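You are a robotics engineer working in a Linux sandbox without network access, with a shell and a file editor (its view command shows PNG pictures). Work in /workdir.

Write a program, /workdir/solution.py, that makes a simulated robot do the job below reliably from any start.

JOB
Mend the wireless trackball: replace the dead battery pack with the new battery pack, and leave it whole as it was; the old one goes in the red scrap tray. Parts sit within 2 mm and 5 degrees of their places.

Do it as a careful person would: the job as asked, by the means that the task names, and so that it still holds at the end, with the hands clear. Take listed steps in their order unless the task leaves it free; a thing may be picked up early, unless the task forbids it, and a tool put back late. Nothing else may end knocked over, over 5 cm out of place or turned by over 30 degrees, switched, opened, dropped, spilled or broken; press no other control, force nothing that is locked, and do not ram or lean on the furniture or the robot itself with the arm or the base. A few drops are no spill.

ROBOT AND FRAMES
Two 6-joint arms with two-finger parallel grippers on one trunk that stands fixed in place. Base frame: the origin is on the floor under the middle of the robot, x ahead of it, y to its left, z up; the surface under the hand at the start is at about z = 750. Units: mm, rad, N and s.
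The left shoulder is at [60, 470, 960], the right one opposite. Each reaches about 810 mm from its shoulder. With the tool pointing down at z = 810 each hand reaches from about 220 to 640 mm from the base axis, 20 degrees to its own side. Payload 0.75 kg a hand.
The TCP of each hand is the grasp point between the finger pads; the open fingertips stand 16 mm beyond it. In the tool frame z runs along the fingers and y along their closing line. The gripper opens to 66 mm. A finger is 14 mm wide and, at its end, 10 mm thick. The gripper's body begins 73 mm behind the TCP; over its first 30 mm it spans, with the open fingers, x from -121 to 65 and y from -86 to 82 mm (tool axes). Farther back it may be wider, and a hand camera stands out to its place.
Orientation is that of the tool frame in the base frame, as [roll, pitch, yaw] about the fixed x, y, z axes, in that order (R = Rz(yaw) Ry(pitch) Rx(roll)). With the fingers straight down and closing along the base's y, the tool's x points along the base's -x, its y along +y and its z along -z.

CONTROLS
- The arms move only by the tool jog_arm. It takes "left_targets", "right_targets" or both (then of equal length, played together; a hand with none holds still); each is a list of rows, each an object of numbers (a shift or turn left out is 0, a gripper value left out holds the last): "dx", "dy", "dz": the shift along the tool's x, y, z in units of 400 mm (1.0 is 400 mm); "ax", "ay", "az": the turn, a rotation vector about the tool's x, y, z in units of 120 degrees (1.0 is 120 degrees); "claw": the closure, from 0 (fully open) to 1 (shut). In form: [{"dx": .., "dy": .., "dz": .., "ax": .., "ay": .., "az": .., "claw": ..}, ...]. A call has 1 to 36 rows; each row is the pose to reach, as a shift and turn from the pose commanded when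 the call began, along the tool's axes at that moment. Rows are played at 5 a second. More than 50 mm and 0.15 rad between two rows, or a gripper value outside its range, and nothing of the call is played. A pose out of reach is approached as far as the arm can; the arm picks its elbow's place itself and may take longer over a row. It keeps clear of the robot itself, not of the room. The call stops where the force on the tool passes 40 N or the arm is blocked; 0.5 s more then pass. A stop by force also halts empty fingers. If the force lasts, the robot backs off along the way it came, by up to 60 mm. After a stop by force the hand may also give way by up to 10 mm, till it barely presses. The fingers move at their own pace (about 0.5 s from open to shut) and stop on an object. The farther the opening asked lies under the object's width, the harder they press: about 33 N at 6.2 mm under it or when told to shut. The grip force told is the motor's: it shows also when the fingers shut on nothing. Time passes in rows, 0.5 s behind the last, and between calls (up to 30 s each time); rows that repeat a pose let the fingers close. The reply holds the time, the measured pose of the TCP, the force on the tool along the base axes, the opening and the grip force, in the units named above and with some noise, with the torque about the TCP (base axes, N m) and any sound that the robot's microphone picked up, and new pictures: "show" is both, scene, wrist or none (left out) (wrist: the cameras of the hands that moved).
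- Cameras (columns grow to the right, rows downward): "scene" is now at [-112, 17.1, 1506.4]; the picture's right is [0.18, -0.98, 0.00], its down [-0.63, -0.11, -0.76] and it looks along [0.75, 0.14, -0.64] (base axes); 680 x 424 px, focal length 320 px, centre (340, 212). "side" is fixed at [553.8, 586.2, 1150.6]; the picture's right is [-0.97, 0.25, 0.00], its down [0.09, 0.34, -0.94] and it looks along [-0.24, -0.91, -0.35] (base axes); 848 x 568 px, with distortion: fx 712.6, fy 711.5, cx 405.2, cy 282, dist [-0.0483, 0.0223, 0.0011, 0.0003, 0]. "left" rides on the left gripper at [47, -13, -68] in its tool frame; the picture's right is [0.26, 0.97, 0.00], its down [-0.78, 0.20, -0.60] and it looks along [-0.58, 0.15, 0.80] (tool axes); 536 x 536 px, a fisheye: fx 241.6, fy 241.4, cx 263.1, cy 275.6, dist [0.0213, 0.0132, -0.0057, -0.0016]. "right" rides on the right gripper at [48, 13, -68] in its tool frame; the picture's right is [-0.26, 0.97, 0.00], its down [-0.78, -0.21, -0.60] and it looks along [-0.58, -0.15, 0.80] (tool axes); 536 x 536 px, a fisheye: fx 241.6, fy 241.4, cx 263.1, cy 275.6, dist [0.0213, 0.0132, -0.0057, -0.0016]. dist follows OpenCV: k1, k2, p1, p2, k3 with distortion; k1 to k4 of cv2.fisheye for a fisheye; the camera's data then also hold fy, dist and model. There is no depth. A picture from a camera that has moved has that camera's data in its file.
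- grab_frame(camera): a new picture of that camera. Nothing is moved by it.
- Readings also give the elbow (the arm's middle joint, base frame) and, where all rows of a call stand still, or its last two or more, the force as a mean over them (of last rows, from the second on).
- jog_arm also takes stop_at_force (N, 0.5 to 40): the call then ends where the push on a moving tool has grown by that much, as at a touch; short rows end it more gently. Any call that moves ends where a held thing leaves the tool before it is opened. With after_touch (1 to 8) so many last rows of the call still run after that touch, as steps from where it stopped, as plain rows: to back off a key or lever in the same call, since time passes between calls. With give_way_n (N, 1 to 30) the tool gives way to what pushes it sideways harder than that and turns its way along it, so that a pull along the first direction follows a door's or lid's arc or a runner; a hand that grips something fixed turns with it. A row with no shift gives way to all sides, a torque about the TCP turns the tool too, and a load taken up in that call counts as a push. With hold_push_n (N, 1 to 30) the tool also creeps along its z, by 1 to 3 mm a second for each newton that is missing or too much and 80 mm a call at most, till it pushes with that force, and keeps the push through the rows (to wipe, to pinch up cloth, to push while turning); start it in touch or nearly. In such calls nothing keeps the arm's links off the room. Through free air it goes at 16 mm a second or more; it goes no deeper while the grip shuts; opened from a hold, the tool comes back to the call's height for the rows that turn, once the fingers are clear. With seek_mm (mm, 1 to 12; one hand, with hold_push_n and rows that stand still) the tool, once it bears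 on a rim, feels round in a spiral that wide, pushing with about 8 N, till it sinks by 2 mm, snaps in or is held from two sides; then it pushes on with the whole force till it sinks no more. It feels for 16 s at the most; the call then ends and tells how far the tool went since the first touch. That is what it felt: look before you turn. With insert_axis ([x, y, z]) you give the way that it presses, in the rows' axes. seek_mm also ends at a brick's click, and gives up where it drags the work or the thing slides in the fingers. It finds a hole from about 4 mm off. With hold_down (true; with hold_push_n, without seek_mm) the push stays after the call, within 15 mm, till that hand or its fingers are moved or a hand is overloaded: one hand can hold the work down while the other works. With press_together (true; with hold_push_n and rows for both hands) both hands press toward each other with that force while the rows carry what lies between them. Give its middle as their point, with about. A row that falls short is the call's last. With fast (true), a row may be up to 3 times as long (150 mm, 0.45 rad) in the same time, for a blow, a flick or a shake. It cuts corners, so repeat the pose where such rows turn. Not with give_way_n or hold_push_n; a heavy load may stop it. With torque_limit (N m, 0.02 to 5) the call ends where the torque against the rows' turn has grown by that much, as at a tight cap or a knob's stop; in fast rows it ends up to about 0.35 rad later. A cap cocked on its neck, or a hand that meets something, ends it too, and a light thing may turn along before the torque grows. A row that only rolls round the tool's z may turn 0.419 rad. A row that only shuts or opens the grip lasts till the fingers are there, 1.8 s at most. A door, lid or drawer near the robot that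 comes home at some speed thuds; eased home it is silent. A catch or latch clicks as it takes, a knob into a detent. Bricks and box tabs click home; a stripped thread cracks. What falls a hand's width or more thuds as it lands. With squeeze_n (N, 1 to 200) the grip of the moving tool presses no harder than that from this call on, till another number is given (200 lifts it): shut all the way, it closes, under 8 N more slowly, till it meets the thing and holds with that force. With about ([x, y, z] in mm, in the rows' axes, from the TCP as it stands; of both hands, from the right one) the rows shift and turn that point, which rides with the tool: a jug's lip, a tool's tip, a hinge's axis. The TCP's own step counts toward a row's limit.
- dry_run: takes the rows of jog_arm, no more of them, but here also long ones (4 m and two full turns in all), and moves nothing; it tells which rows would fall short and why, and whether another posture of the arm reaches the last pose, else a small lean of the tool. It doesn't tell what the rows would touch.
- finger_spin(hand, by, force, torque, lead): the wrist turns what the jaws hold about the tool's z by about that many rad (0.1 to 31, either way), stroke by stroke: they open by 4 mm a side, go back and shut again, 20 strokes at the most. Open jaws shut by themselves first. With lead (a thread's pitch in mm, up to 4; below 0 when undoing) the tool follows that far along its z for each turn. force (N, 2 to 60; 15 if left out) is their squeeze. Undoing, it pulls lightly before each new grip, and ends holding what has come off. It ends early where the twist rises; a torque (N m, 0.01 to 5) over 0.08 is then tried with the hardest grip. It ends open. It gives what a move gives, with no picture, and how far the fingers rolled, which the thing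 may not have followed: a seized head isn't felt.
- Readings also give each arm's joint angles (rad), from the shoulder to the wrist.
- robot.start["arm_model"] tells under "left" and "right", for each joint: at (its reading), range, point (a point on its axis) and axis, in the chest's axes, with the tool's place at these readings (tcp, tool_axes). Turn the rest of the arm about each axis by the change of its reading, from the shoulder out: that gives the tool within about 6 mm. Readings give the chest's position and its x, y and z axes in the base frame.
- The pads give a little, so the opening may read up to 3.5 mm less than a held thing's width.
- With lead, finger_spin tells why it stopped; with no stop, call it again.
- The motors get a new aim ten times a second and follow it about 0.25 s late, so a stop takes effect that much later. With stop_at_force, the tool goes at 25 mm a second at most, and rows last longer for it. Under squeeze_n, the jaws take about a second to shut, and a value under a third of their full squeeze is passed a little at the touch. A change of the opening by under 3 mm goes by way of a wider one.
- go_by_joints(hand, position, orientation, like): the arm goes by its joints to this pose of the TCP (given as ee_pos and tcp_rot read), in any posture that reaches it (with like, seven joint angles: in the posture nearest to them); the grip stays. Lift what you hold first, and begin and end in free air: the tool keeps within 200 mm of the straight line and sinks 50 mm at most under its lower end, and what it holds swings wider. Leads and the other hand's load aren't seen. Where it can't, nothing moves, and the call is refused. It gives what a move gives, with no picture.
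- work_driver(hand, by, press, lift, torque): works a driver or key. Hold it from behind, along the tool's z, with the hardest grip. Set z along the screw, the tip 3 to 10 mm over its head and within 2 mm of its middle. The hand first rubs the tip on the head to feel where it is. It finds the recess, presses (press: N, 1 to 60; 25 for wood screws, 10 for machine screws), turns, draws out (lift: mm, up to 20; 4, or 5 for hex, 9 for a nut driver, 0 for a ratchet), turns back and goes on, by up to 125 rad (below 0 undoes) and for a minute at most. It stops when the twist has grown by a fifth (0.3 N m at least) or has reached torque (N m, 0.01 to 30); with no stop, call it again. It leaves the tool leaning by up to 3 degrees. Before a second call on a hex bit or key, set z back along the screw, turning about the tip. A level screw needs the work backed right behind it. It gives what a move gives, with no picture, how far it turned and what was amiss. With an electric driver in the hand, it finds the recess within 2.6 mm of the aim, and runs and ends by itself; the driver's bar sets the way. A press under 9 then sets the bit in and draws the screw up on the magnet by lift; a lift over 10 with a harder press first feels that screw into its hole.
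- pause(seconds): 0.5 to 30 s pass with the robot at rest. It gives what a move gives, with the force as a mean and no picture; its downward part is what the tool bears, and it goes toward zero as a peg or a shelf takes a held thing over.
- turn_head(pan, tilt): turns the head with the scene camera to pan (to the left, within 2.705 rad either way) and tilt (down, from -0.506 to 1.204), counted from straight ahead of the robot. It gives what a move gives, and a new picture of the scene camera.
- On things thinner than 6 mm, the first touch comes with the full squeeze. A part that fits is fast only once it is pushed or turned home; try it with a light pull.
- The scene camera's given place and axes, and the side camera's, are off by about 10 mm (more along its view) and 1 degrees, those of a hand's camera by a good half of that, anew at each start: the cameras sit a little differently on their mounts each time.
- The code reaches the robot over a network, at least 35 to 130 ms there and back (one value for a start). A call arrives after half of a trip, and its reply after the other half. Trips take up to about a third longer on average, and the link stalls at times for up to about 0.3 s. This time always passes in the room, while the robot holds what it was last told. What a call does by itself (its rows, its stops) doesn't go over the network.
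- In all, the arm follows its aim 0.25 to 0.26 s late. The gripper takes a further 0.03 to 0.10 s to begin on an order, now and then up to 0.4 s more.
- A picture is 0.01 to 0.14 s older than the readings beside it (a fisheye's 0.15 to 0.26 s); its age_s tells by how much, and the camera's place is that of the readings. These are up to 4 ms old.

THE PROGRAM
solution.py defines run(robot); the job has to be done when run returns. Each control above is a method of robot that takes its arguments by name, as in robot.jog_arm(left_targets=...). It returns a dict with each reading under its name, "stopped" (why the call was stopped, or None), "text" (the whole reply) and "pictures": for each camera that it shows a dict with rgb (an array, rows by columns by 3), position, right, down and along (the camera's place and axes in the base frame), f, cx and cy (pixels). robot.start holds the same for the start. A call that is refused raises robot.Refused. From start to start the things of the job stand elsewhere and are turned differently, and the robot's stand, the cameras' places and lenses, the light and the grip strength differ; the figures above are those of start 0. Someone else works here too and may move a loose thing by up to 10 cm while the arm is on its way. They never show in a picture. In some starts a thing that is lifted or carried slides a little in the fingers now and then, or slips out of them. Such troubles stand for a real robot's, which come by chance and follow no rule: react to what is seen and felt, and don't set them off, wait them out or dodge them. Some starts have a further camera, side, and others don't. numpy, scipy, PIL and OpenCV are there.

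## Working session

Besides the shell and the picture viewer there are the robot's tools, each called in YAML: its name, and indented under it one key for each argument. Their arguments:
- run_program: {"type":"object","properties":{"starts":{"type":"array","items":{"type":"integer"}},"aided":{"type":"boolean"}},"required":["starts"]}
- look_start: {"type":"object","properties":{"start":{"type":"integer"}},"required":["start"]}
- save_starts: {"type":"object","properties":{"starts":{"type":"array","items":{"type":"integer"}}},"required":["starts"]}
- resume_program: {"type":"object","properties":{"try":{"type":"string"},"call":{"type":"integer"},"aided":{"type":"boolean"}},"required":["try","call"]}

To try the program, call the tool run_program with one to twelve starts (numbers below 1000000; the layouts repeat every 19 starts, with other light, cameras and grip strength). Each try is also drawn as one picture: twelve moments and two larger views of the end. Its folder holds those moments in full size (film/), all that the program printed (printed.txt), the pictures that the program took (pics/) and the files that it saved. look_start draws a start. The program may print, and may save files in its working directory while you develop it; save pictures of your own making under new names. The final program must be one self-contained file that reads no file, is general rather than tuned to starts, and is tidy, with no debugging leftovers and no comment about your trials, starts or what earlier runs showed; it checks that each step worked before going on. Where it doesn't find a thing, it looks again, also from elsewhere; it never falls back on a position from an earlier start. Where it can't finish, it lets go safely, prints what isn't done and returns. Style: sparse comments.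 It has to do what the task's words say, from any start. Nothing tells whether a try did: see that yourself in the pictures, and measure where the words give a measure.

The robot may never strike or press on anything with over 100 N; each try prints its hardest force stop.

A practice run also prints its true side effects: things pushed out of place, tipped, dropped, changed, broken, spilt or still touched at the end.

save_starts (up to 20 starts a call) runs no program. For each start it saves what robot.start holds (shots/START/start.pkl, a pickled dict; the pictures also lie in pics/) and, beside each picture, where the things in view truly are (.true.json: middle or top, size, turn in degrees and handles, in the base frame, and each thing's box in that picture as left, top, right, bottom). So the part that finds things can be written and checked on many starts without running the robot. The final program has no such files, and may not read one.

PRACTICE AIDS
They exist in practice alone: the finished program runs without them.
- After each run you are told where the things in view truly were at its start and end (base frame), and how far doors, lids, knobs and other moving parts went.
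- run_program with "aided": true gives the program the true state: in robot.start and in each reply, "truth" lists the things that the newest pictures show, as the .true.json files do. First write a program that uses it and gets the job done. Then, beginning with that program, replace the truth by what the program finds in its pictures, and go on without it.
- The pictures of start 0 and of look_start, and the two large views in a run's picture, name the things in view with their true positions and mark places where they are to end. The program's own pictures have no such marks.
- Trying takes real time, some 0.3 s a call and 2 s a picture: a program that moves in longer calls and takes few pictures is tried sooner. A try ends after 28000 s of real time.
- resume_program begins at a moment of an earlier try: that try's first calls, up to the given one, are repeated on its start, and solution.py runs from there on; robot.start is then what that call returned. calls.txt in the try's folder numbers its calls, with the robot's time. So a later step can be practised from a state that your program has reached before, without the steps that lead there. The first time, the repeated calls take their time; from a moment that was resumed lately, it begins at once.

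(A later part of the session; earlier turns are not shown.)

```bash
cd /workdir && ls runs/059_start1053 && cat > chk059.py <<'E'
import numpy as np
D={
1048:((383,10,-124),(388,17,-121),(368,29,765,-120),(362,33,775,-121),(392,-136,761),(390,-135)),
1049:((450,-55,-88),(450,-62,-85),(426,-64,765,-85),(419,-65,775,-86),(441,-184,761),(440,-185)),
1050:((481,-56,-88),(483,-62,-89),(459,-62,765,-89),(452,-62,775,-90),(442,-183,761),(440,-185)),
1051:((395,40,-93),(395,43,-95),(371,45,765,-95),(365,46,775,-95),(333,-87,761),(332,-86)),
1052:((378,-26,-116),(373,-28,-117),(352,-17,765,-117),(346,-14,775,-118),(357,-184,761),(355,-184)),
1053:((439,-1,-91),(441,9,-87),(417,8,765,-87),(411,8,775,-88),(392,-135,761),(390,-135)),
1054:((411,-33,-100),(411,-35,-97),(388,-32,765,-97),(381,-31,775,-96),(389,-135,761),(390,-135)),
1055:((346,-65,-131),(350,-59,-136),(333,-42,765,-135),(329,-37,775,-136),(290,-185,761),(290,-186)),
1056:((326,-31,-54),(327,-38,-56),(307,-52,765,-55),(301,-55,775,-56),(267,99,761),(267,99)),
1057:((297,78,-96),(297,80,-98),(273,84,765,-98),(266,84,775,-98),(293,-140,761),(290,-136)),
1058:((406,-59,-104),(406,-59,-105),(383,-53,765,-105),(377,-51,775,-105),(340,-184,761),(340,-185)),
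1059:((420,-36,-96),(417,-42,-94),(393,-41,765,-94),(387,-40,775,-95),(289,-97,761),(288,-97)),
}
for s,(a,b,p,c,d,t) in D.items():
    th=np.radians(b[2]+90);R=np.array([[np.cos(th),np.sin(th)],[-np.sin(th),np.cos(th)]])
    pp=R@(np.array(p[:2])-b[:2]);cc=R@(np.array(c[:2])-b[:2])
    print(s,'body moved %.0f mm %d deg'%(np.hypot(b[0]-a[0],b[1]-a[1]),b[2]-a[2]),'pack',pp.round(1),p[2],p[3]-b[2],'cover',cc.round(1),c[2],c[3]-b[2],'dead off tray mid %.0f'%np.hypot(d[0]-t[0],d[1]-t[1]),d[2])
E
python3 chk059.py; for s in 1049 1051 1053 1055 1057; do echo $s; cat runs/059_start$s/printed.txt; done
```

```text
calls.txt
film
film.png
pics
printed.txt
solution.py
1048 body moved 9 mm 3 deg pack [-23.3  -0. ] 765 1 cover [-30.5   0.3] 775 0 dead off tray mid 2 761
1049 body moved 7 mm 3 deg pack [-24.1   0.1] 765 0 cover [-31.1  -0.3] 775 -1 dead off tray mid 1 761
1050 body moved 6 mm -1 deg pack [-24.    0.4] 765 0 cover [-31.    0.5] 775 -1 dead off tray mid 3 761
1051 body moved 3 mm -2 deg pack [-24.1  -0.1] 765 0 cover [-30.1   0.4] 775 0 dead off tray mid 1 761
1052 body moved 5 mm -1 deg pack [-23.7   0.3] 765 0 cover [-30.4   0.2] 775 -1 dead off tray mid 2 761
1053 body moved 10 mm 4 deg pack [-24.    0.3] 765 0 cover [-30.    0.6] 775 -1 dead off tray mid 2 761
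1054 body moved 2 mm 3 deg pack [-23.2   0.2] 765 0 cover [-30.3   0.3] 775 1 dead off tray mid 1 761
1055 body moved 7 mm -5 deg pack [-24.   -0.4] 765 1 cover [-30.4   0.2] 775 0 dead off tray mid 1 761
1056 body moved 7 mm -2 deg pack [-24.4  -0.4] 765 1 cover [-31.1   0.4] 775 0 dead off tray mid 0 761
1057 body moved 2 mm -2 deg pack [-24.3   0.6] 765 0 cover [-31.3  -0.4] 775 0 dead off tray mid 5 761
1058 body moved 0 mm -1 deg pack [-23.8  -0.2] 765 0 cover [-30.1   0.2] 775 0 dead off tray mid 1 761
1059 body moved 7 mm 2 deg pack [-24.   -0.7] 765 0 cover [-30.1  -0.1] 775 -1 dead off tray mid 1 761
1049
While closing the cover: the right hand cannot reach [568. -87. 788.]
Done.
1051
While fitting the new pack: the new pack is not where it was
Done.
1053
While fitting the new pack: the left arm was stopped: stopped in row 8 (left hand): the held thing left the tool; the commanded pose is now the measured one
Done.
1055
While fitting the new pack: the right arm was stopped: stopped in row 5 (right hand): the held thing left the tool; the commanded pose is now the measured one
Done.
1057
While fitting the new pack: the left hand cannot reach [412. -61. 816.]
While fitting the new pack: the new pack is not where it was
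Done.
```

View /workdir/runs/059_start1053/film.png

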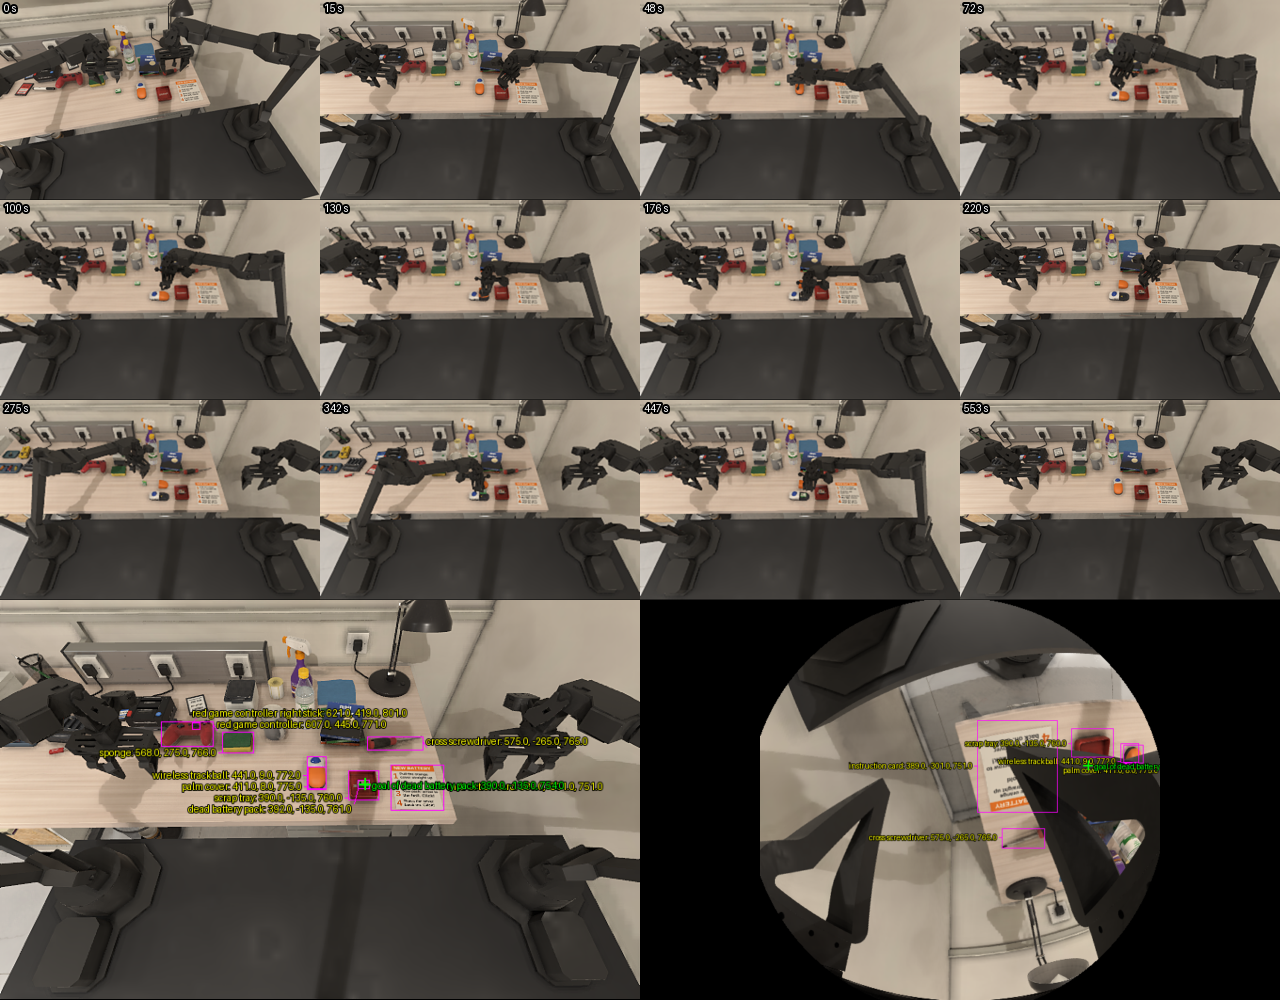

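View /workdir/runs/059_start1055/film.png

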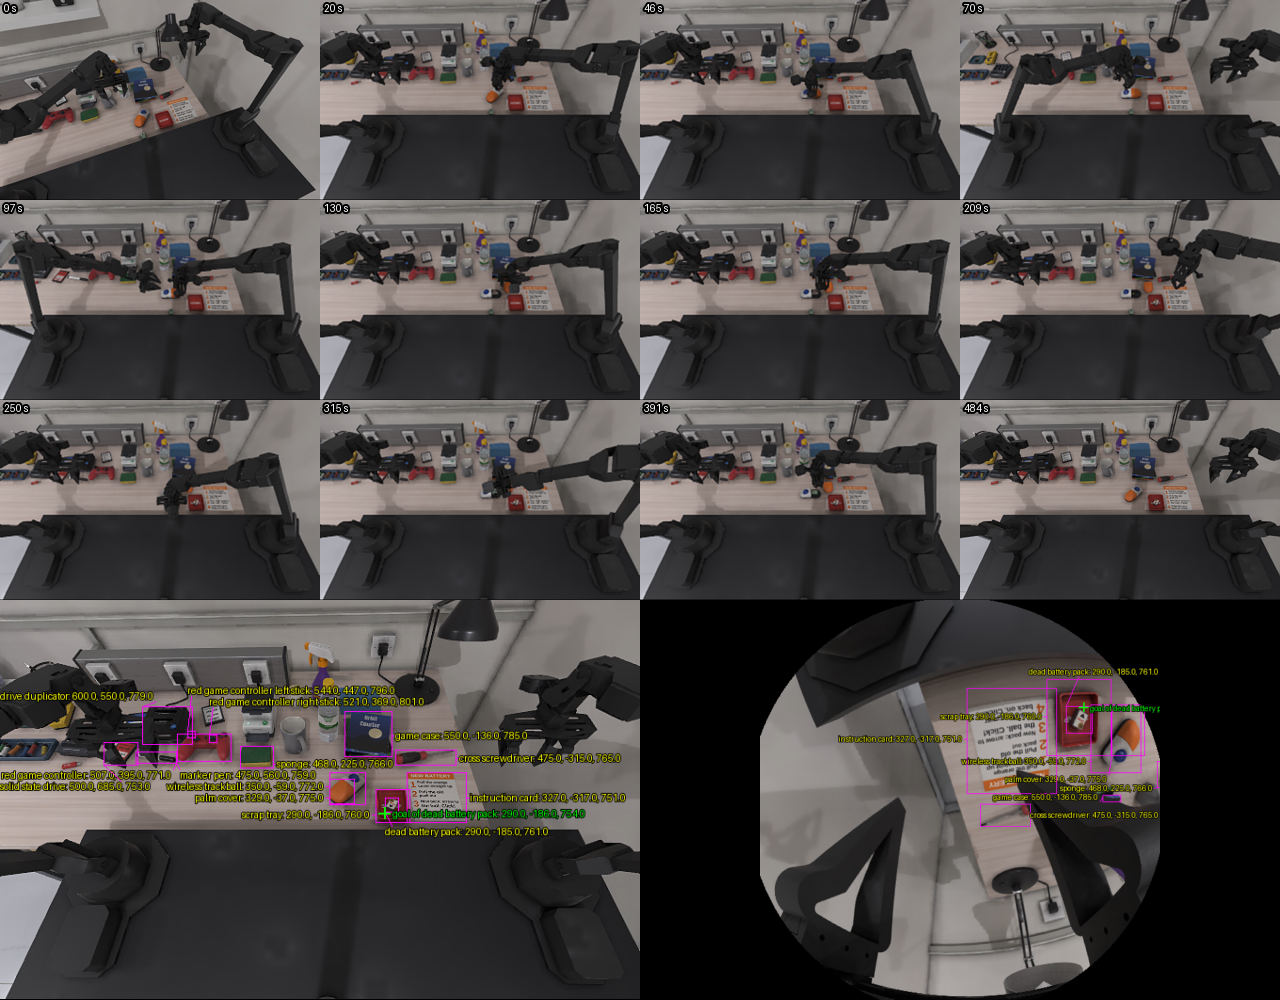

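```bash
cd /workdir && ls runs/059_start1055/film && head -c 900 runs/059_start1055/calls.txt; echo; for s in 1048 1049 1050 1051 1052 1053 1054 1055 1056 1057 1058 1059; do echo -n "$s: "; grep -io "click\|thud\|left the tool\|crack" runs/059_start$s/calls.txt | sort | uniq -c | tr '\n' ' '; echo; done; cmp solution.py runs/059_start1059/solution.py && echo same
python3 - <<'E'
import glob,cv2,numpy as np
ims=[]
for s in range(1048,1060):
    fs=sorted(glob.glob(f'/workdir/runs/059_start{s}/film/*'))
    print(s,len(fs),[f.split('/')[-1] for f in fs[-3:]])
E
```

```text
00_0s.png
01_20s.png
02_46s.png
03_70s.png
04_97s.png
05_130s.png
06_165s.png
07_209s.png
08_250s.png
09_315s.png
10_391s.png
11_484s.png
1 1.1 s go_by_joints
2 1.9 s go_by_joints
3 4.1 s jog_arm
4 7.2 s jog_arm
5 8.5 s turn_head
6 11.1 s jog_arm
7 11.2 s grab_frame
8 13.4 s jog_arm
9 13.4 s grab_frame
10 14.5 s turn_head
11 17.0 s jog_arm
12 17.0 s grab_frame
13 19.1 s jog_arm
14 19.2 s grab_frame
15 20.4 s jog_arm
16 20.4 s grab_frame
17 22.4 s jog_arm
18 22.4 s grab_frame
19 24.4 s jog_arm
20 24.5 s grab_frame
21 26.4 s jog_arm
22 26.5 s grab_frame
23 31.1 s jog_arm
24 31.1 s grab_frame
25 33.0 s jog_arm
26 33.0 s grab_frame
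27 34.9 s jog_arm
28 34.9 s grab_frame
29 36.6 s jog_arm
30 38.0 s jog_arm
31 39.6 s jog_arm
32 42.5 s jog_arm
33 45.5 s jog_arm
34 47.0 s jog_arm
35 48.8 s jog_arm
36 48.8 s grab_frame
37 50.1 s jog_arm
38 52.1 s jog_arm
39 52.1 s grab_frame
40 54.1 s jog_arm
41 54.2 s grab_frame
42 55.4 s jog_arm
43 55.4 s grab_frame
44 57.7 s jog_arm
45 57.7 s grab_frame
46 59.5 s jog_arm
47 59.5 s grab_frame
48 
1048: 
1049: 
1050: 
1051: 
1052: 
1053: 
1054: 
1055: 
1056: 
1057: 
1058: 
1059: 
same
1048 12 ['09_262s.png', '10_325s.png', '11_389s.png']
1049 12 ['09_322s.png', '10_402s.png', '11_490s.png']
1050 12 ['09_317s.png', '10_392s.png', '11_475s.png']
1051 12 ['09_257s.png', '10_300s.png', '11_370s.png']
1052 12 ['09_259s.png', '10_307s.png', '11_375s.png']
1053 12 ['09_342s.png', '10_447s.png', '11_553s.png']
1054 12 ['09_255s.png', '10_302s.png', '11_360s.png']
1055 12 ['09_315s.png', '10_391s.png', '11_484s.png']
1056 12 ['09_243s.png', '10_288s.png', '11_353s.png']
1057 12 ['09_303s.png', '10_378s.png', '11_452s.png']
1058 12 ['09_253s.png', '10_301s.png', '11_356s.png']
1059 12 ['09_275s.png', '10_323s.png', '11_405s.png']
```

```bash
cd /workdir && python3 - <<'E'
import glob,cv2,numpy as np
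ims=[]
for s in range(1048,1060):
    f=sorted(glob.glob(f'runs/059_start{s}/film/*'))[-1]
    im=cv2.imread(f);h,w=im.shape[:2]
    c=im[int(h*.28):int(h*.62),int(w*.38):int(w*.72)]
    c=cv2.resize(c,(460,290),interpolation=cv2.INTER_CUBIC)
    cv2.putText(c,str(s),(5,20),0,.7,(0,255,255),2)
    ims.append(c)
cv2.imwrite('v/ends059.png',np.vstack([np.hstack(ims[i:i+3]) for i in range(0,12,3)]))
E
```

```text
(no output)
```

View /workdir/v/ends059.png

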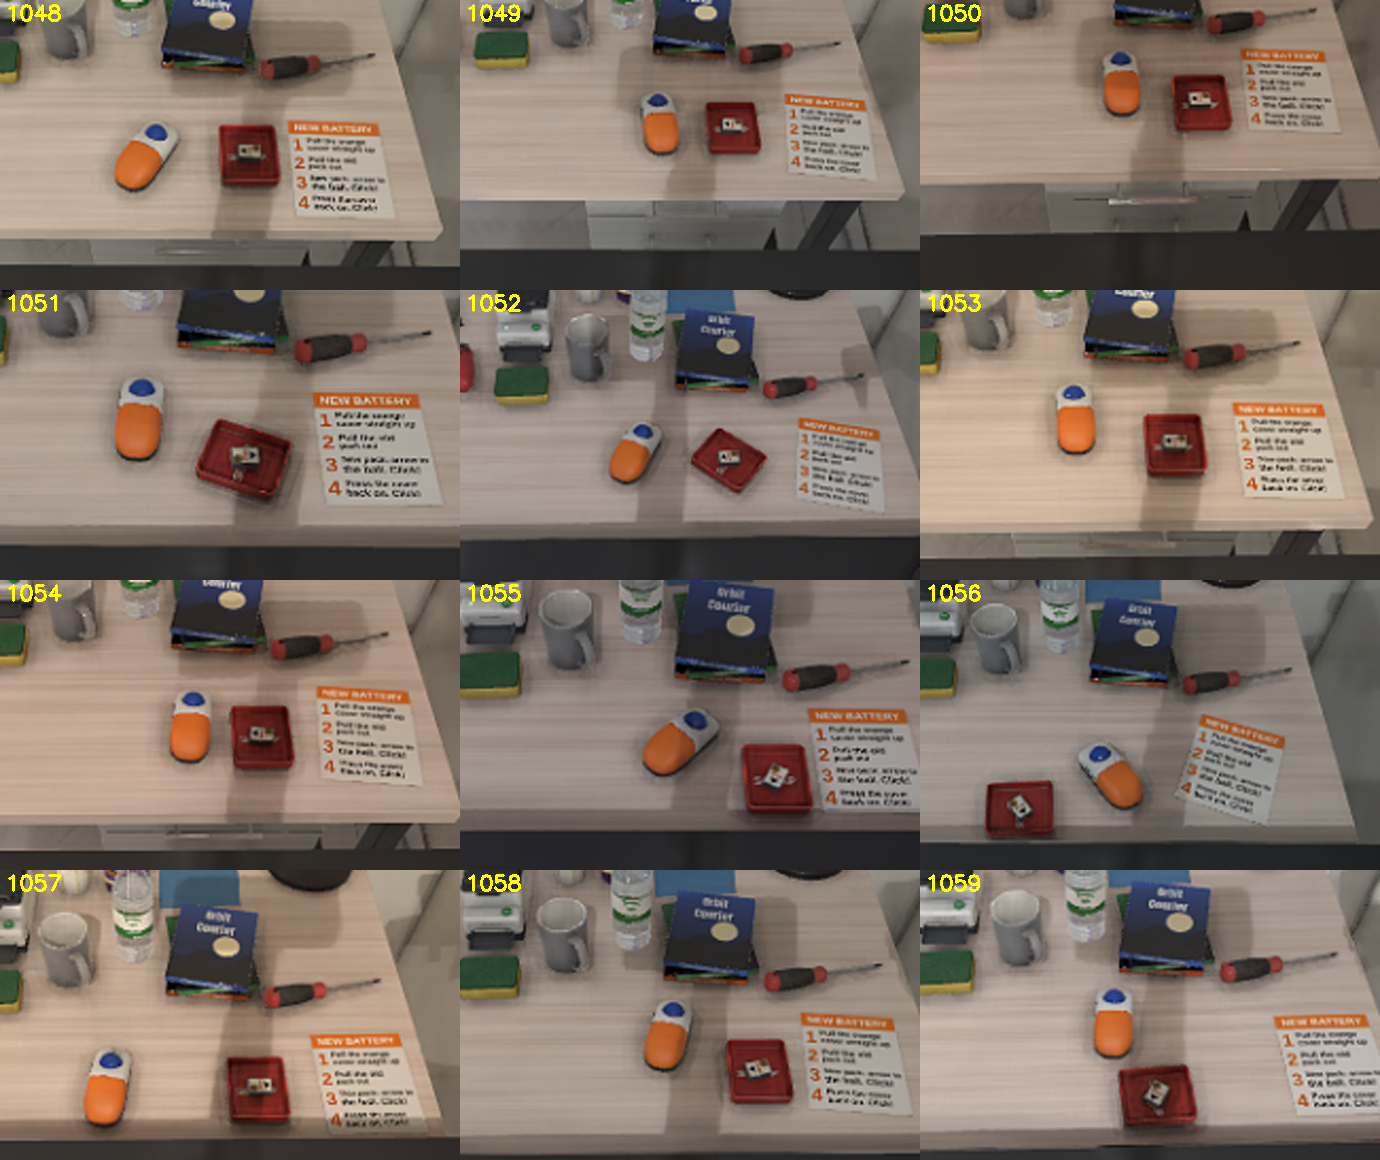

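```bash
cd /workdir && sed -n 1,420p solution.py
```

```text
"""Replace the trackball's battery pack: one hand works, the other holds the body down."""
from collections import namedtuple

import cv2
import numpy as np
from numpy.linalg import inv, norm
from scipy import ndimage
from scipy.interpolate import CubicSpline, LinearNDInterpolator
from scipy.spatial.transform import Rotation
from scipy.stats import siegelslopes

DESK_Z = 750.0
UP = np.array([0.0, 0.0, 1.0])


class Trouble(Exception):
    """A step did not work out."""


# ---------------------------------------------------------------- frames

def rot(w):
    return cv2.Rodrigues(np.array(w, float))[0]


def rotvec(T):
    return Rotation.from_matrix(T[:3, :3]).as_rotvec()


def frame(p=(0, 0, 0), R=np.eye(3)):
    T = np.eye(4)
    T[:3, :3], T[:3, 3] = R, p
    return T


def twist(x):
    return frame(x[:3], rot(x[3:]))


def untwist(T):
    return np.r_[T[:3, 3], rotvec(T)]


def apply(T, points):
    return np.asarray(points, float) @ T[:3, :3].T + T[:3, 3]


def unit(v):
    return v / np.maximum(norm(v, axis=-1, keepdims=True), 1e-12)


def between(a, b):
    """The shortest turn that takes direction a to direction b."""
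    return rot(unit(np.cross(a, b)) * np.arctan2(norm(np.cross(a, b)), a @ b))


def planar(x, y, yaw, z=DESK_Z):
    return frame((x, y, z), rot(UP * yaw))


def heading(T):
    return np.arctan2(T[1, 0] - T[0, 1], T[0, 0] + T[1, 1])


def is_near(A, B, distance, angle):
    return norm((A - B)[:3, 3]) < distance and norm(rotvec(A @ inv(B))) < angle


def raised(T, dz):
    return frame(UP * dz) @ T


def wrap(angle):
    return (angle + np.pi) % (2 * np.pi) - np.pi


def hand_pose(p, azimuth, lean=0):
    """Fingers down, the camera side toward the azimuth and the wrist leaning that way (degrees)."""
    R = rot(UP * np.radians(azimuth)) @ np.diag([1.0, -1, -1]) @ rot((0, -np.radians(lean), 0))
    return frame(p, R)


# ---------------------------------------------------------------- pictures

DESK, ORANGE, GREY, BLACK, BLUE, GREEN, MINT, SLATE, IVORY, RED, HIDDEN = range(11)
# Lightness, red over blue, and greenness as log ratios to the desk, and their spreads.
TINT = np.array([[0, 0, 0], [-.35, .9, .02], [.2, -.1, .01], [-.95, -.1, -.01], [-.7, -.82, -.155],
                 [-.75, -.1, .42], [0, -.145, .105], [-.45, -.1, 0], [.12, -.07, .03], [-.75, .85, -.39], [0, 0, 0]])
SPREAD = np.array([[.3, .06, .015], [.22, .16, .035], [.25, .06, .015], [.25, .1, .02], [.25, .2, .035],
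                   [.3, .07, .1], [.2, .06, .025], [.35, .08, .02], [.25, .06, .025], [.3, .2, .08], [1, 1, 1]])
TO_TINT = np.array([[1 / 3, 1, -.5], [1 / 3, 0, 1], [1 / 3, -1, -.5]], np.float32)


def tint(rgb):
    return np.log(rgb + 6) @ TO_TINT


class Picture:
    def __init__(self, data):
        self.rgb = data["rgb"].astype(np.float32)
        self.f = np.array([data["f"], data.get("fy", data["f"])])
        self.centre = np.array([data["cx"], data["cy"]]) - .5
        self.fisheye = data["dist"] if data.get("model") == "fisheye" else None
        axes = np.array([data["right"], data["down"], data["along"]]).T
        self.place = frame(data["position"], Rotation.from_matrix(axes).as_matrix())
        self.scene = []

    def bend(self, angle):
        return angle * np.polyval([*self.fisheye[::-1], 1], angle ** 2)

    def project(self, points):
        side, depth = points[..., :2], points[..., 2:]
        if self.fisheye is None:
            return side / np.maximum(depth, 1e-3) * self.f + self.centre
        return unit(side) * self.bend(np.arctan2(norm(side, axis=-1, keepdims=True), depth)) * self.f + self.centre

    def rays(self, pixels):
        side = (pixels - self.centre) / self.f
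        radius = norm(side, axis=-1, keepdims=True)
        angle = np.arctan(radius)
        if self.fisheye is not None:
            for _ in range(6):
                angle = np.minimum(angle + radius - self.bend(angle), 1.4)
        return np.concatenate([unit(side) * np.sin(angle), np.cos(angle)], -1)

    def on_level(self, pixels, z):
        rays = self.rays(pixels) @ self.place[:3, :3].T
        return self.place[:3, 3] + rays * (z - self.place[2, 3]) / np.minimum(rays[..., 2:], -1e-3)

    def pixels(self, points):
        return self.project(apply(inv(self.place), points))

    def sample(self, pixels, image=None):
        image = self.rgb if image is None else image
        grid = pixels.astype(np.float32).reshape(len(pixels), -1, 2)
        chunks = np.array_split(grid, len(grid) // 30000 + 1)
        parts = [cv2.remap(image, chunk, None, cv2.INTER_LINEAR) for chunk in chunks]
        return np.concatenate(parts).reshape(*pixels.shape[:-1], -1)

    def inside(self, pixels):
        size = np.array(self.rgb.shape[1::-1])
        ok = ((pixels > 2) & (pixels < size - 3)).all(-1)
        return ok if self.fisheye is None else ok & (norm(pixels - self.centre, axis=-1) < .49 * size[0])


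class Mesh:
    """A coloured surface, made from grids of points."""

    def __init__(self, *grids):
        points, faces, colours, count = [], [], [], 0
        for grid, colour in grids:
            index = count + np.arange(grid.size // 3).reshape(grid.shape[:2])
            count += index.size
            a, b, c, d = index[:-1, :-1], index[:-1, 1:], index[1:, 1:], index[1:, :-1]
            points.append(grid.reshape(-1, 3))
            faces += [np.stack(corners, -1).reshape(-1, 3) for corners in ((a, b, c), (a, c, d))]
            colours += [np.broadcast_to(colour, a.shape).ravel()] * 2
        self.points = np.vstack(points)
        _, first, same = np.unique(self.points.round(3) + 0.0, axis=0, return_index=True, return_inverse=True)
        faces = first[same.ravel()][np.vstack(faces)]
        proper = (faces != np.roll(faces, 1, 1)).all(1)
        self.faces, self.colours = faces[proper], np.concatenate(colours)[proper]
        edges = np.sort(np.stack([self.faces, np.roll(self.faces, -1, 1)], -1).reshape(-1, 2), 1)
        self.edges, one, which = np.unique(edges, axis=0, return_index=True, return_inverse=True)
        other = one.copy()
        other[which.ravel()] = np.arange(len(edges))
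        self.sides = np.stack([one, other], 1) // 3


def cast(scene, rays):
    """Colour and distance of what each ray meets first; scene holds (mesh, pose in the camera's frame)."""
    distance, colour = np.full(len(rays), 1e4), np.full(len(rays), DESK)
    for mesh, T in scene:
        a, b, c = apply(T, mesh.points)[mesh.faces].transpose(1, 0, 2)
        normal = np.cross(b - a, c - a)
        offset = (normal * a).sum(1)
        front = np.flatnonzero(offset < 0)
        hit = np.ones((len(rays), len(front)), bool)
        for p, q in ((a, b), (b, c), (c, a)):
            hit &= rays.astype(np.float32) @ unit(np.cross(p[front], q[front])).T.astype(np.float32) <= 1e-7
        ray, face = np.nonzero(hit)
        face = front[face]
        far = offset[face] / np.minimum((rays[ray] * normal[face]).sum(1), -1e-9)
        np.minimum.at(distance, ray, far)
        first = far <= distance[ray]
        colour[ray[first]] = mesh.colours[face[first]]
    return colour, distance


def outline(pic, mesh, T, others=(), gap=2.5):
    """The mesh's visible colour borders: model points, normals in the picture, the colours on both sides."""
    points = apply(T, mesh.points)
    a, b, c = points[mesh.faces].transpose(1, 0, 2)
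    front = ((np.cross(b - a, c - a) * a).sum(1) < 0)[mesh.sides]
    colours = mesh.colours[mesh.sides]
    border = (front[:, 0] != front[:, 1]) | (colours[:, 0] != colours[:, 1]) | (mesh.sides[:, 0] == mesh.sides[:, 1])
    a, b = points[mesh.edges[front.any(1) & border].T]
    run = np.r_[0, np.cumsum(np.minimum(norm(pic.project(b) - pic.project(a), axis=1), 150) + 1e-6)]
    at = np.interp(np.arange(0, run[-1], gap), run, np.arange(len(run)))
    a, b = a[at.astype(int)], b[at.astype(int)]
    points = a + (b - a) * (at % 1)[:, None]
    pixels = pic.project(points)
    normals = unit(pic.project(points + 1e-3 * (b - a)) - pixels)[:, ::-1] * [1, -1]
    probes = np.vstack([pixels + k * normals for k in (-2, -.15, .15, 2)])
    colour, distance = (v.reshape(4, -1) for v in cast([(mesh, T), *others], pic.rays(probes)))
    ok = (colour[1] != colour[2]) & (colour[0] == colour[1]) & (colour[2] == colour[3]) & (colour != HIDDEN).all(0)
    ok &= (distance[1:3].min(0) > norm(points, axis=1) - 5) & pic.inside(pixels)
    return apply(inv(T), points[ok]), normals[ok], colour[1:3, ok]


def match(pic, pixels, normals, colours, reach):
    """How far along each normal the expected colour step lies, and how well it shows."""
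    along = np.arange(-reach - 3, reach + 3.1, .5)
    line = pixels[:, None] + along[:, None] * normals[:, None]
    aside = normals[:, None, ::-1] * [.8, -.8]
    rgb = (pic.sample(line) + pic.sample(line + aside) + pic.sample(line - aside)) / 3
    tints = ndimage.uniform_filter1d(tint(rgb), 3, 1)
    step, sharp = tints[:, 10:-2] - tints[:, 2:-10], tints[:, 8:-4] - tints[:, 4:-8]
    want, spread = (TINT[colours[1]] - TINT[colours[0]])[:, None], np.hypot(*SPREAD[colours])[:, None]
    like = np.exp(-(((step - want) / spread) ** 2).sum(2) / 12)
    share = (step * want / spread ** 2).sum(2) / ((want / spread) ** 2).sum(2)
    size = norm(sharp / [.4, .3, .12], axis=2)
    score = like * np.clip(2 * share, 0, 1) * size / (size + .5) * pic.inside(line[:, :-12]) * pic.inside(line[:, 12:])
    best = (score * (1 - .3 * abs(along[6:-6]) / reach)).argmax(1)
    rows = np.arange(len(pixels))
    window = rgb[rows[:, None], best[:, None] + np.arange(13)]
    low = window[:, :3].mean(1, keepdims=True)
    rise = window[:, -3:].mean(1, keepdims=True) - low
    mix = ((window - low) * rise).sum(2) / ((rise ** 2).sum(2) + 1)
    fine = (.5 - np.clip(mix[:, 2:-2], 0, 1)).sum(1) / 2
    return along[6:-6][best] + fine, np.clip((score[rows, best] - .1) / .5, 0, 1)


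def fit(pic, mesh, prior, spread, others=(), reaches=(10, 6, 4, 3, 3), start=None):
    """The mesh's pose in the camera's frame, its covariance, and the share of the outline that was found."""
    T, stiff = prior if start is None else start, inv(spread)
    for reach in reaches:
        points, normals, colours = outline(pic, mesh, T, others)
        if len(points) < 12:
            return T, spread, 0.0
        pixels = pic.project(apply(T, points))
        shift, trust = match(pic, pixels, normals, colours, reach)
        goal = (pixels * normals).sum(1) + shift
        for scale in reach * np.array([.5, .35, .25, .2]):
            seen = apply(T, points)
            now = (pic.project(seen) * normals).sum(1)
            slope = np.stack([(pic.project(seen + .01 * axis) * normals).sum(1) - now for axis in T[:3, :3].T], 1) * 100
            slope = np.hstack([slope, np.cross(points, slope)])
            weight = trust / (1 + ((goal - now) / scale) ** 2) ** 2 / (1 + scale ** 2)
            posterior = inv(slope.T @ (slope * weight[:, None]) + stiff)
            T = T @ twist(posterior @ (slope.T @ (weight * (goal - now)) - stiff @ untwist(inv(prior) @ T)))
    clear = np.minimum(norm((TINT[colours[1]] - TINT[colours[0]]) / np.hypot(*SPREAD[colours]), axis=1) / 2, 1)
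    found = (abs(goal - now) < .9 + 100 / norm(seen, axis=1)) & (trust > .15)
    return T, posterior, clear[found].sum() / (clear.sum() + 5)


def disc(radius, step):
    grid = np.mgrid[-(radius // step):radius // step + 1, -(radius // step):radius // step + 1, :1].reshape(3, -1).T
    return grid[norm(grid, axis=1) * step <= radius] * step


def against_desk(pic, centre):
    """The picture's tints relative to the desk's, known things painted out; a fourth layer tells where they count."""
    tints = tint(cv2.GaussianBlur(pic.rgb, (0, 0), .7))
    coarse = np.mgrid[2:tints.shape[0]:4, 2:tints.shape[1]:4][::-1].transpose(1, 2, 0).astype(float)
    known = cast(pic.scene, pic.rays(coarse.reshape(-1, 2)))[0].reshape(coarse.shape[:2])
    clear = (known != HIDDEN) & pic.inside(coarse)
    off = norm(pic.on_level(coarse, DESK_Z)[..., :2] - centre[:2], axis=2)[clear]
    near = tints[2::4, 2::4][clear][off < max(200, np.percentile(off, 3))]
    tints -= np.median(near[near[:, 0] >= np.percentile(near[:, 0], 35)], 0)
    for colour in set(known.ravel()) - {DESK, HIDDEN}:
        miss = np.clip(tints - TINT[colour], [-.3, -9, -9], 9) / SPREAD[colour]
        tints[ndimage.binary_dilation(known == colour).repeat(4, 0).repeat(4, 1) & (norm(miss, axis=2) < 3)] = 0
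    return np.dstack([tints, ndimage.binary_erosion(clear).repeat(4, 0).repeat(4, 1)]).astype(np.float32)


def weighted(tints):
    return tints / [.7, .3, .12]


def greyness(tints):
    """For grey things, which differ little from the desk in shade: 1 where the hue is a little colder than its."""
    light, warmth, green = np.split(tints, 3, -1)
    colder = green / .06 - (warmth + .13 * light) / .07
    return np.clip(colder - .4, 0, 1) * (abs(green) < .07) * (warmth > -.35) * [0, 1, 0]


def search(pic, mesh, rest, centre, radius, count=3):
    """The places on the desk near the centre that look most like the thing lying as in rest: (score, pose)."""
    features = greyness if SLATE in mesh.colours else weighted
    tints = against_desk(pic, centre)
    tints[..., :3] = features(tints[..., :3])
    view, size = inv(pic.place), np.ptp(apply(rest, mesh.points), axis=0)

    def scores(pose, shifts):
        T = view @ pose
        hull = cv2.convexHull(pic.project(apply(T, mesh.points)).astype(np.float32))[:, 0]
        hull = hull.mean(0) + (hull - hull.mean(0)) * 1.35
        pixels = hull.min(0) + np.ptp(hull, axis=0) * (np.arange(220)[:, None] * [.7548777, .5698403] % 1)
        pixels = pixels[[cv2.pointPolygonTest(hull, tuple(p), False) > 0 for p in pixels]]
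        rays = pic.rays(pixels)
        colours, far = cast([(mesh, T)], rays)
        points = np.where(colours[:, None] == DESK, apply(view, pic.on_level(pixels, DESK_Z)), rays * far[:, None])
        pixels = pic.project(points.astype(np.float32) + (shifts @ view[:3, :3].T).astype(np.float32)[:, None])
        seen = pic.sample(pixels, tints)
        want = features(TINT[colours]).astype(np.float32)
        valid, miss = seen[..., 3], seen[..., :3] - want
        miss[..., 0] -= .8 * ((miss[..., 0] * valid).sum(1) / (valid.sum(1) + 1))[:, None]
        plain = ((want - [.8 * want[:, 0].mean(), 0, 0]) ** 2).sum(1)
        return (valid * np.maximum(plain - (miss ** 2).sum(2), -5)).sum(1) / (plain.sum() + 1e-6)

    step, found = max(size[:2].min() / 5, radius / 70), []
    shifts, turns = disc(radius, step), np.arange(20) * np.pi / 10
    tinted = cv2.dilate(norm(tints[..., :3] * [.3, 1, 1], axis=2) * tints[..., 3], np.ones((5, 5)))
    spots = pic.pixels(np.r_[centre[:2], DESK_Z + size[2] / 2] + shifts)
    shifts = np.vstack([shifts[pic.sample(spots, tinted)[:, 0] > .4], [0, 0, 0]])
    table = np.array([scores(planar(*centre[:2], turn) @ rest, shifts) for turn in turns])
    for _ in range(count):
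        i, j = np.unravel_index(table.argmax(), table.shape)
        table[:, norm(shifts - shifts[j], axis=1) < 4 * step] = -np.inf
        place, fine = centre[:2] + shifts[j, :2], disc(1.5 * step, step / 3)
        tries = turns[i] + np.add.outer(np.arange(4) * np.pi / 2, np.arange(-2, 3) * .11).ravel()
        close = np.array([scores(planar(*place, turn) @ rest, fine) for turn in tries])
        i, j = np.unravel_index(close.argmax(), close.shape)
        found.append((close[i, j], planar(*place + fine[j, :2], tries[i]) @ rest))
    return sorted(found, key=lambda entry: -entry[0])


def doubt(*sigmas):
    return np.diag(np.array(sigmas, float) ** 2)


# ---------------------------------------------------------------- shapes (mm; y points toward the ball)

DECK = 10.2


def footprint(angle, share=1.0):
    c, s = np.cos(angle), np.sin(angle)
    power = np.where(s > 0, 4.15, 3.016)
    k = share / (abs(c) ** power + abs(s) ** power) ** (1 / power)
    return k * c * 27.82 * np.polyval([-.062, .136, .134, -.111, 1], k * s), k * s * 61


def dome(first, last):
    angle, rise = np.linspace(first, last, 25)[None], np.linspace(0, np.pi / 2, 10)[:, None]
    s = np.sin(angle)
    p, q = 3.33 - np.where(s > 0, .382, .635) * s * s, 3.469 + np.where(s > 0, .193, .446) * s * s
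    k = 1.0
    for _ in range(12):
        k = k / ((k * abs(np.cos(rise))) ** p + (k * np.sin(rise)) ** q) ** (2 / (p + q))
    x, y = footprint(angle, k * np.cos(rise))
    height = CubicSpline(np.linspace(-61, 61, 7), [11.8, 24.94, 28.45, 29.23, 24.42, 17.25, 11.7])(y)
    grid = np.stack([x, y, DECK + .01 + height * k * np.sin(rise)], -1)
    return grid, np.vstack([grid[:, 0], grid[-2::-1, -1]])


def oblong(a, b, z, radius=0.0):
    angle = np.radians(np.repeat([0, 90, 180, 270], 3) + np.tile([0, 45, 90], 4))
    corner = np.repeat([[1, 1], [-1, 1], [-1, -1], [1, -1]], 3, 0) * [a - radius, b - radius]
    ring = np.c_[corner + radius * np.c_[np.cos(angle), np.sin(angle)], np.full(12, z)]
    return np.vstack([ring, ring[:1]])


def middle(ring):
    return ring * 0 + ring[:-1].mean(0)


def body_grids():
    x, y = footprint(np.linspace(0, 2 * np.pi, 49))
    out = unit(np.c_[np.gradient(y), -np.gradient(x)])
    out[[0, -1]] = 1, 0
    slab = [np.c_[np.c_[x, y] + out * grow, 0 * x + z] for grow, z in ((-.5, 0), (.1, 1.4), (.1, 9.15), (-.4, DECK))]
    shell, wall = (part + [0, .5, 0] * (1 - part[..., 1:2] / 61) for part in dome(0, np.pi))
    top = LinearNDInterpolator(shell[..., :2].reshape(-1, 2), shell[..., 2].ravel())
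    around = np.linspace(0, 2 * np.pi, 29)

    def ball(e):
        outward = np.stack([np.cos(e) * np.cos(around), np.cos(e) * np.sin(around), np.sin(e)], -1)
        return [0, 27.44, 26.75] + 17.21 * outward

    low = 0 * around + .4
    for _ in range(8):
        low = (low + np.arcsin((top(ball(low)[:, :2]) - 26.6) / 17.21)) / 2
    bay = np.array([oblong(16.5, 21.5, 10, 2), oblong(16.5, 21.5, 13, 2), oblong(12.3, 17.3, 10.3, 1)]) - [0, 24, 0]
    return [(np.array([*slab, middle(slab[-1])]), BLACK), (bay, BLACK), (shell, GREY),
            (np.array([wall, wall * [0, 1, 0] + UP * DECK]), GREY),
            (ball(low + (np.pi / 2 - low) * np.linspace(0, 1, 8)[:, None]), BLUE)]


def cover_grids():
    shell, wall = dome(np.pi, 2 * np.pi)
    notch, mouth = (np.clip(part, [-19, -48, 0], [19, 0, 23]) for part in (wall, shell[0]))
    back = notch - [0, 48, 0]
    grids = shell, np.array([wall, notch, back, back * [0, 1, 0] + UP * DECK]), np.array([mouth, shell[0]])
    return [(grid - COVER_SEAT[:3, 3], ORANGE) for grid in grids]


def pack_grids(colour, paper):
    rings = [oblong(12 - inset, 17 - inset, z, 1.6 - inset)
             for inset, z in ((1.58, -7), (.47, -6.53), (0, -5.42), (0, 5.42), (.47, 6.53), (1.58, 7))]
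    label = oblong(10.7, 15.35, 7.05)
    arrow = np.array([[6.1, 5.8, 7.1], [0, 13.7, 7.1], [-6.1, 5.8, 7.1], [6.1, 5.8, 7.1]])
    return [(np.array([middle(rings[0]), *rings, middle(rings[-1])]), colour),
            (np.array([label, middle(label)]), paper), (np.array([arrow, middle(arrow)]), BLACK)]


def tray_grids():
    rings = [oblong(42.5, 50, 0, 8), oblong(42.5, 50, 19, 8), oblong(39.5, 47, 19, 5), oblong(39.5, 47, 4, 5)]
    return [(np.array([*rings, middle(rings[-1])]), RED)]


def finger_mesh(opening, colour):
    def ring(z, front, back, inner, outer):
        corners = np.array([[front, inner], [front - .04 * (outer - inner), outer], [back, outer], [back, inner]])
        return np.c_[corners + [0, opening / 2], np.full(4, z)][[0, 1, 2, 3, 0]]

    rings = [ring(-95, 27, -27, 8, 42), ring(-44, 25, -25, 6, 36), ring(-25, 16.7, -16.9, 3.9, 19.2),
             ring(16, 7.56, -2.38, 0, 2.07)]
    grid = np.array([*rings, middle(rings[-1])])
```

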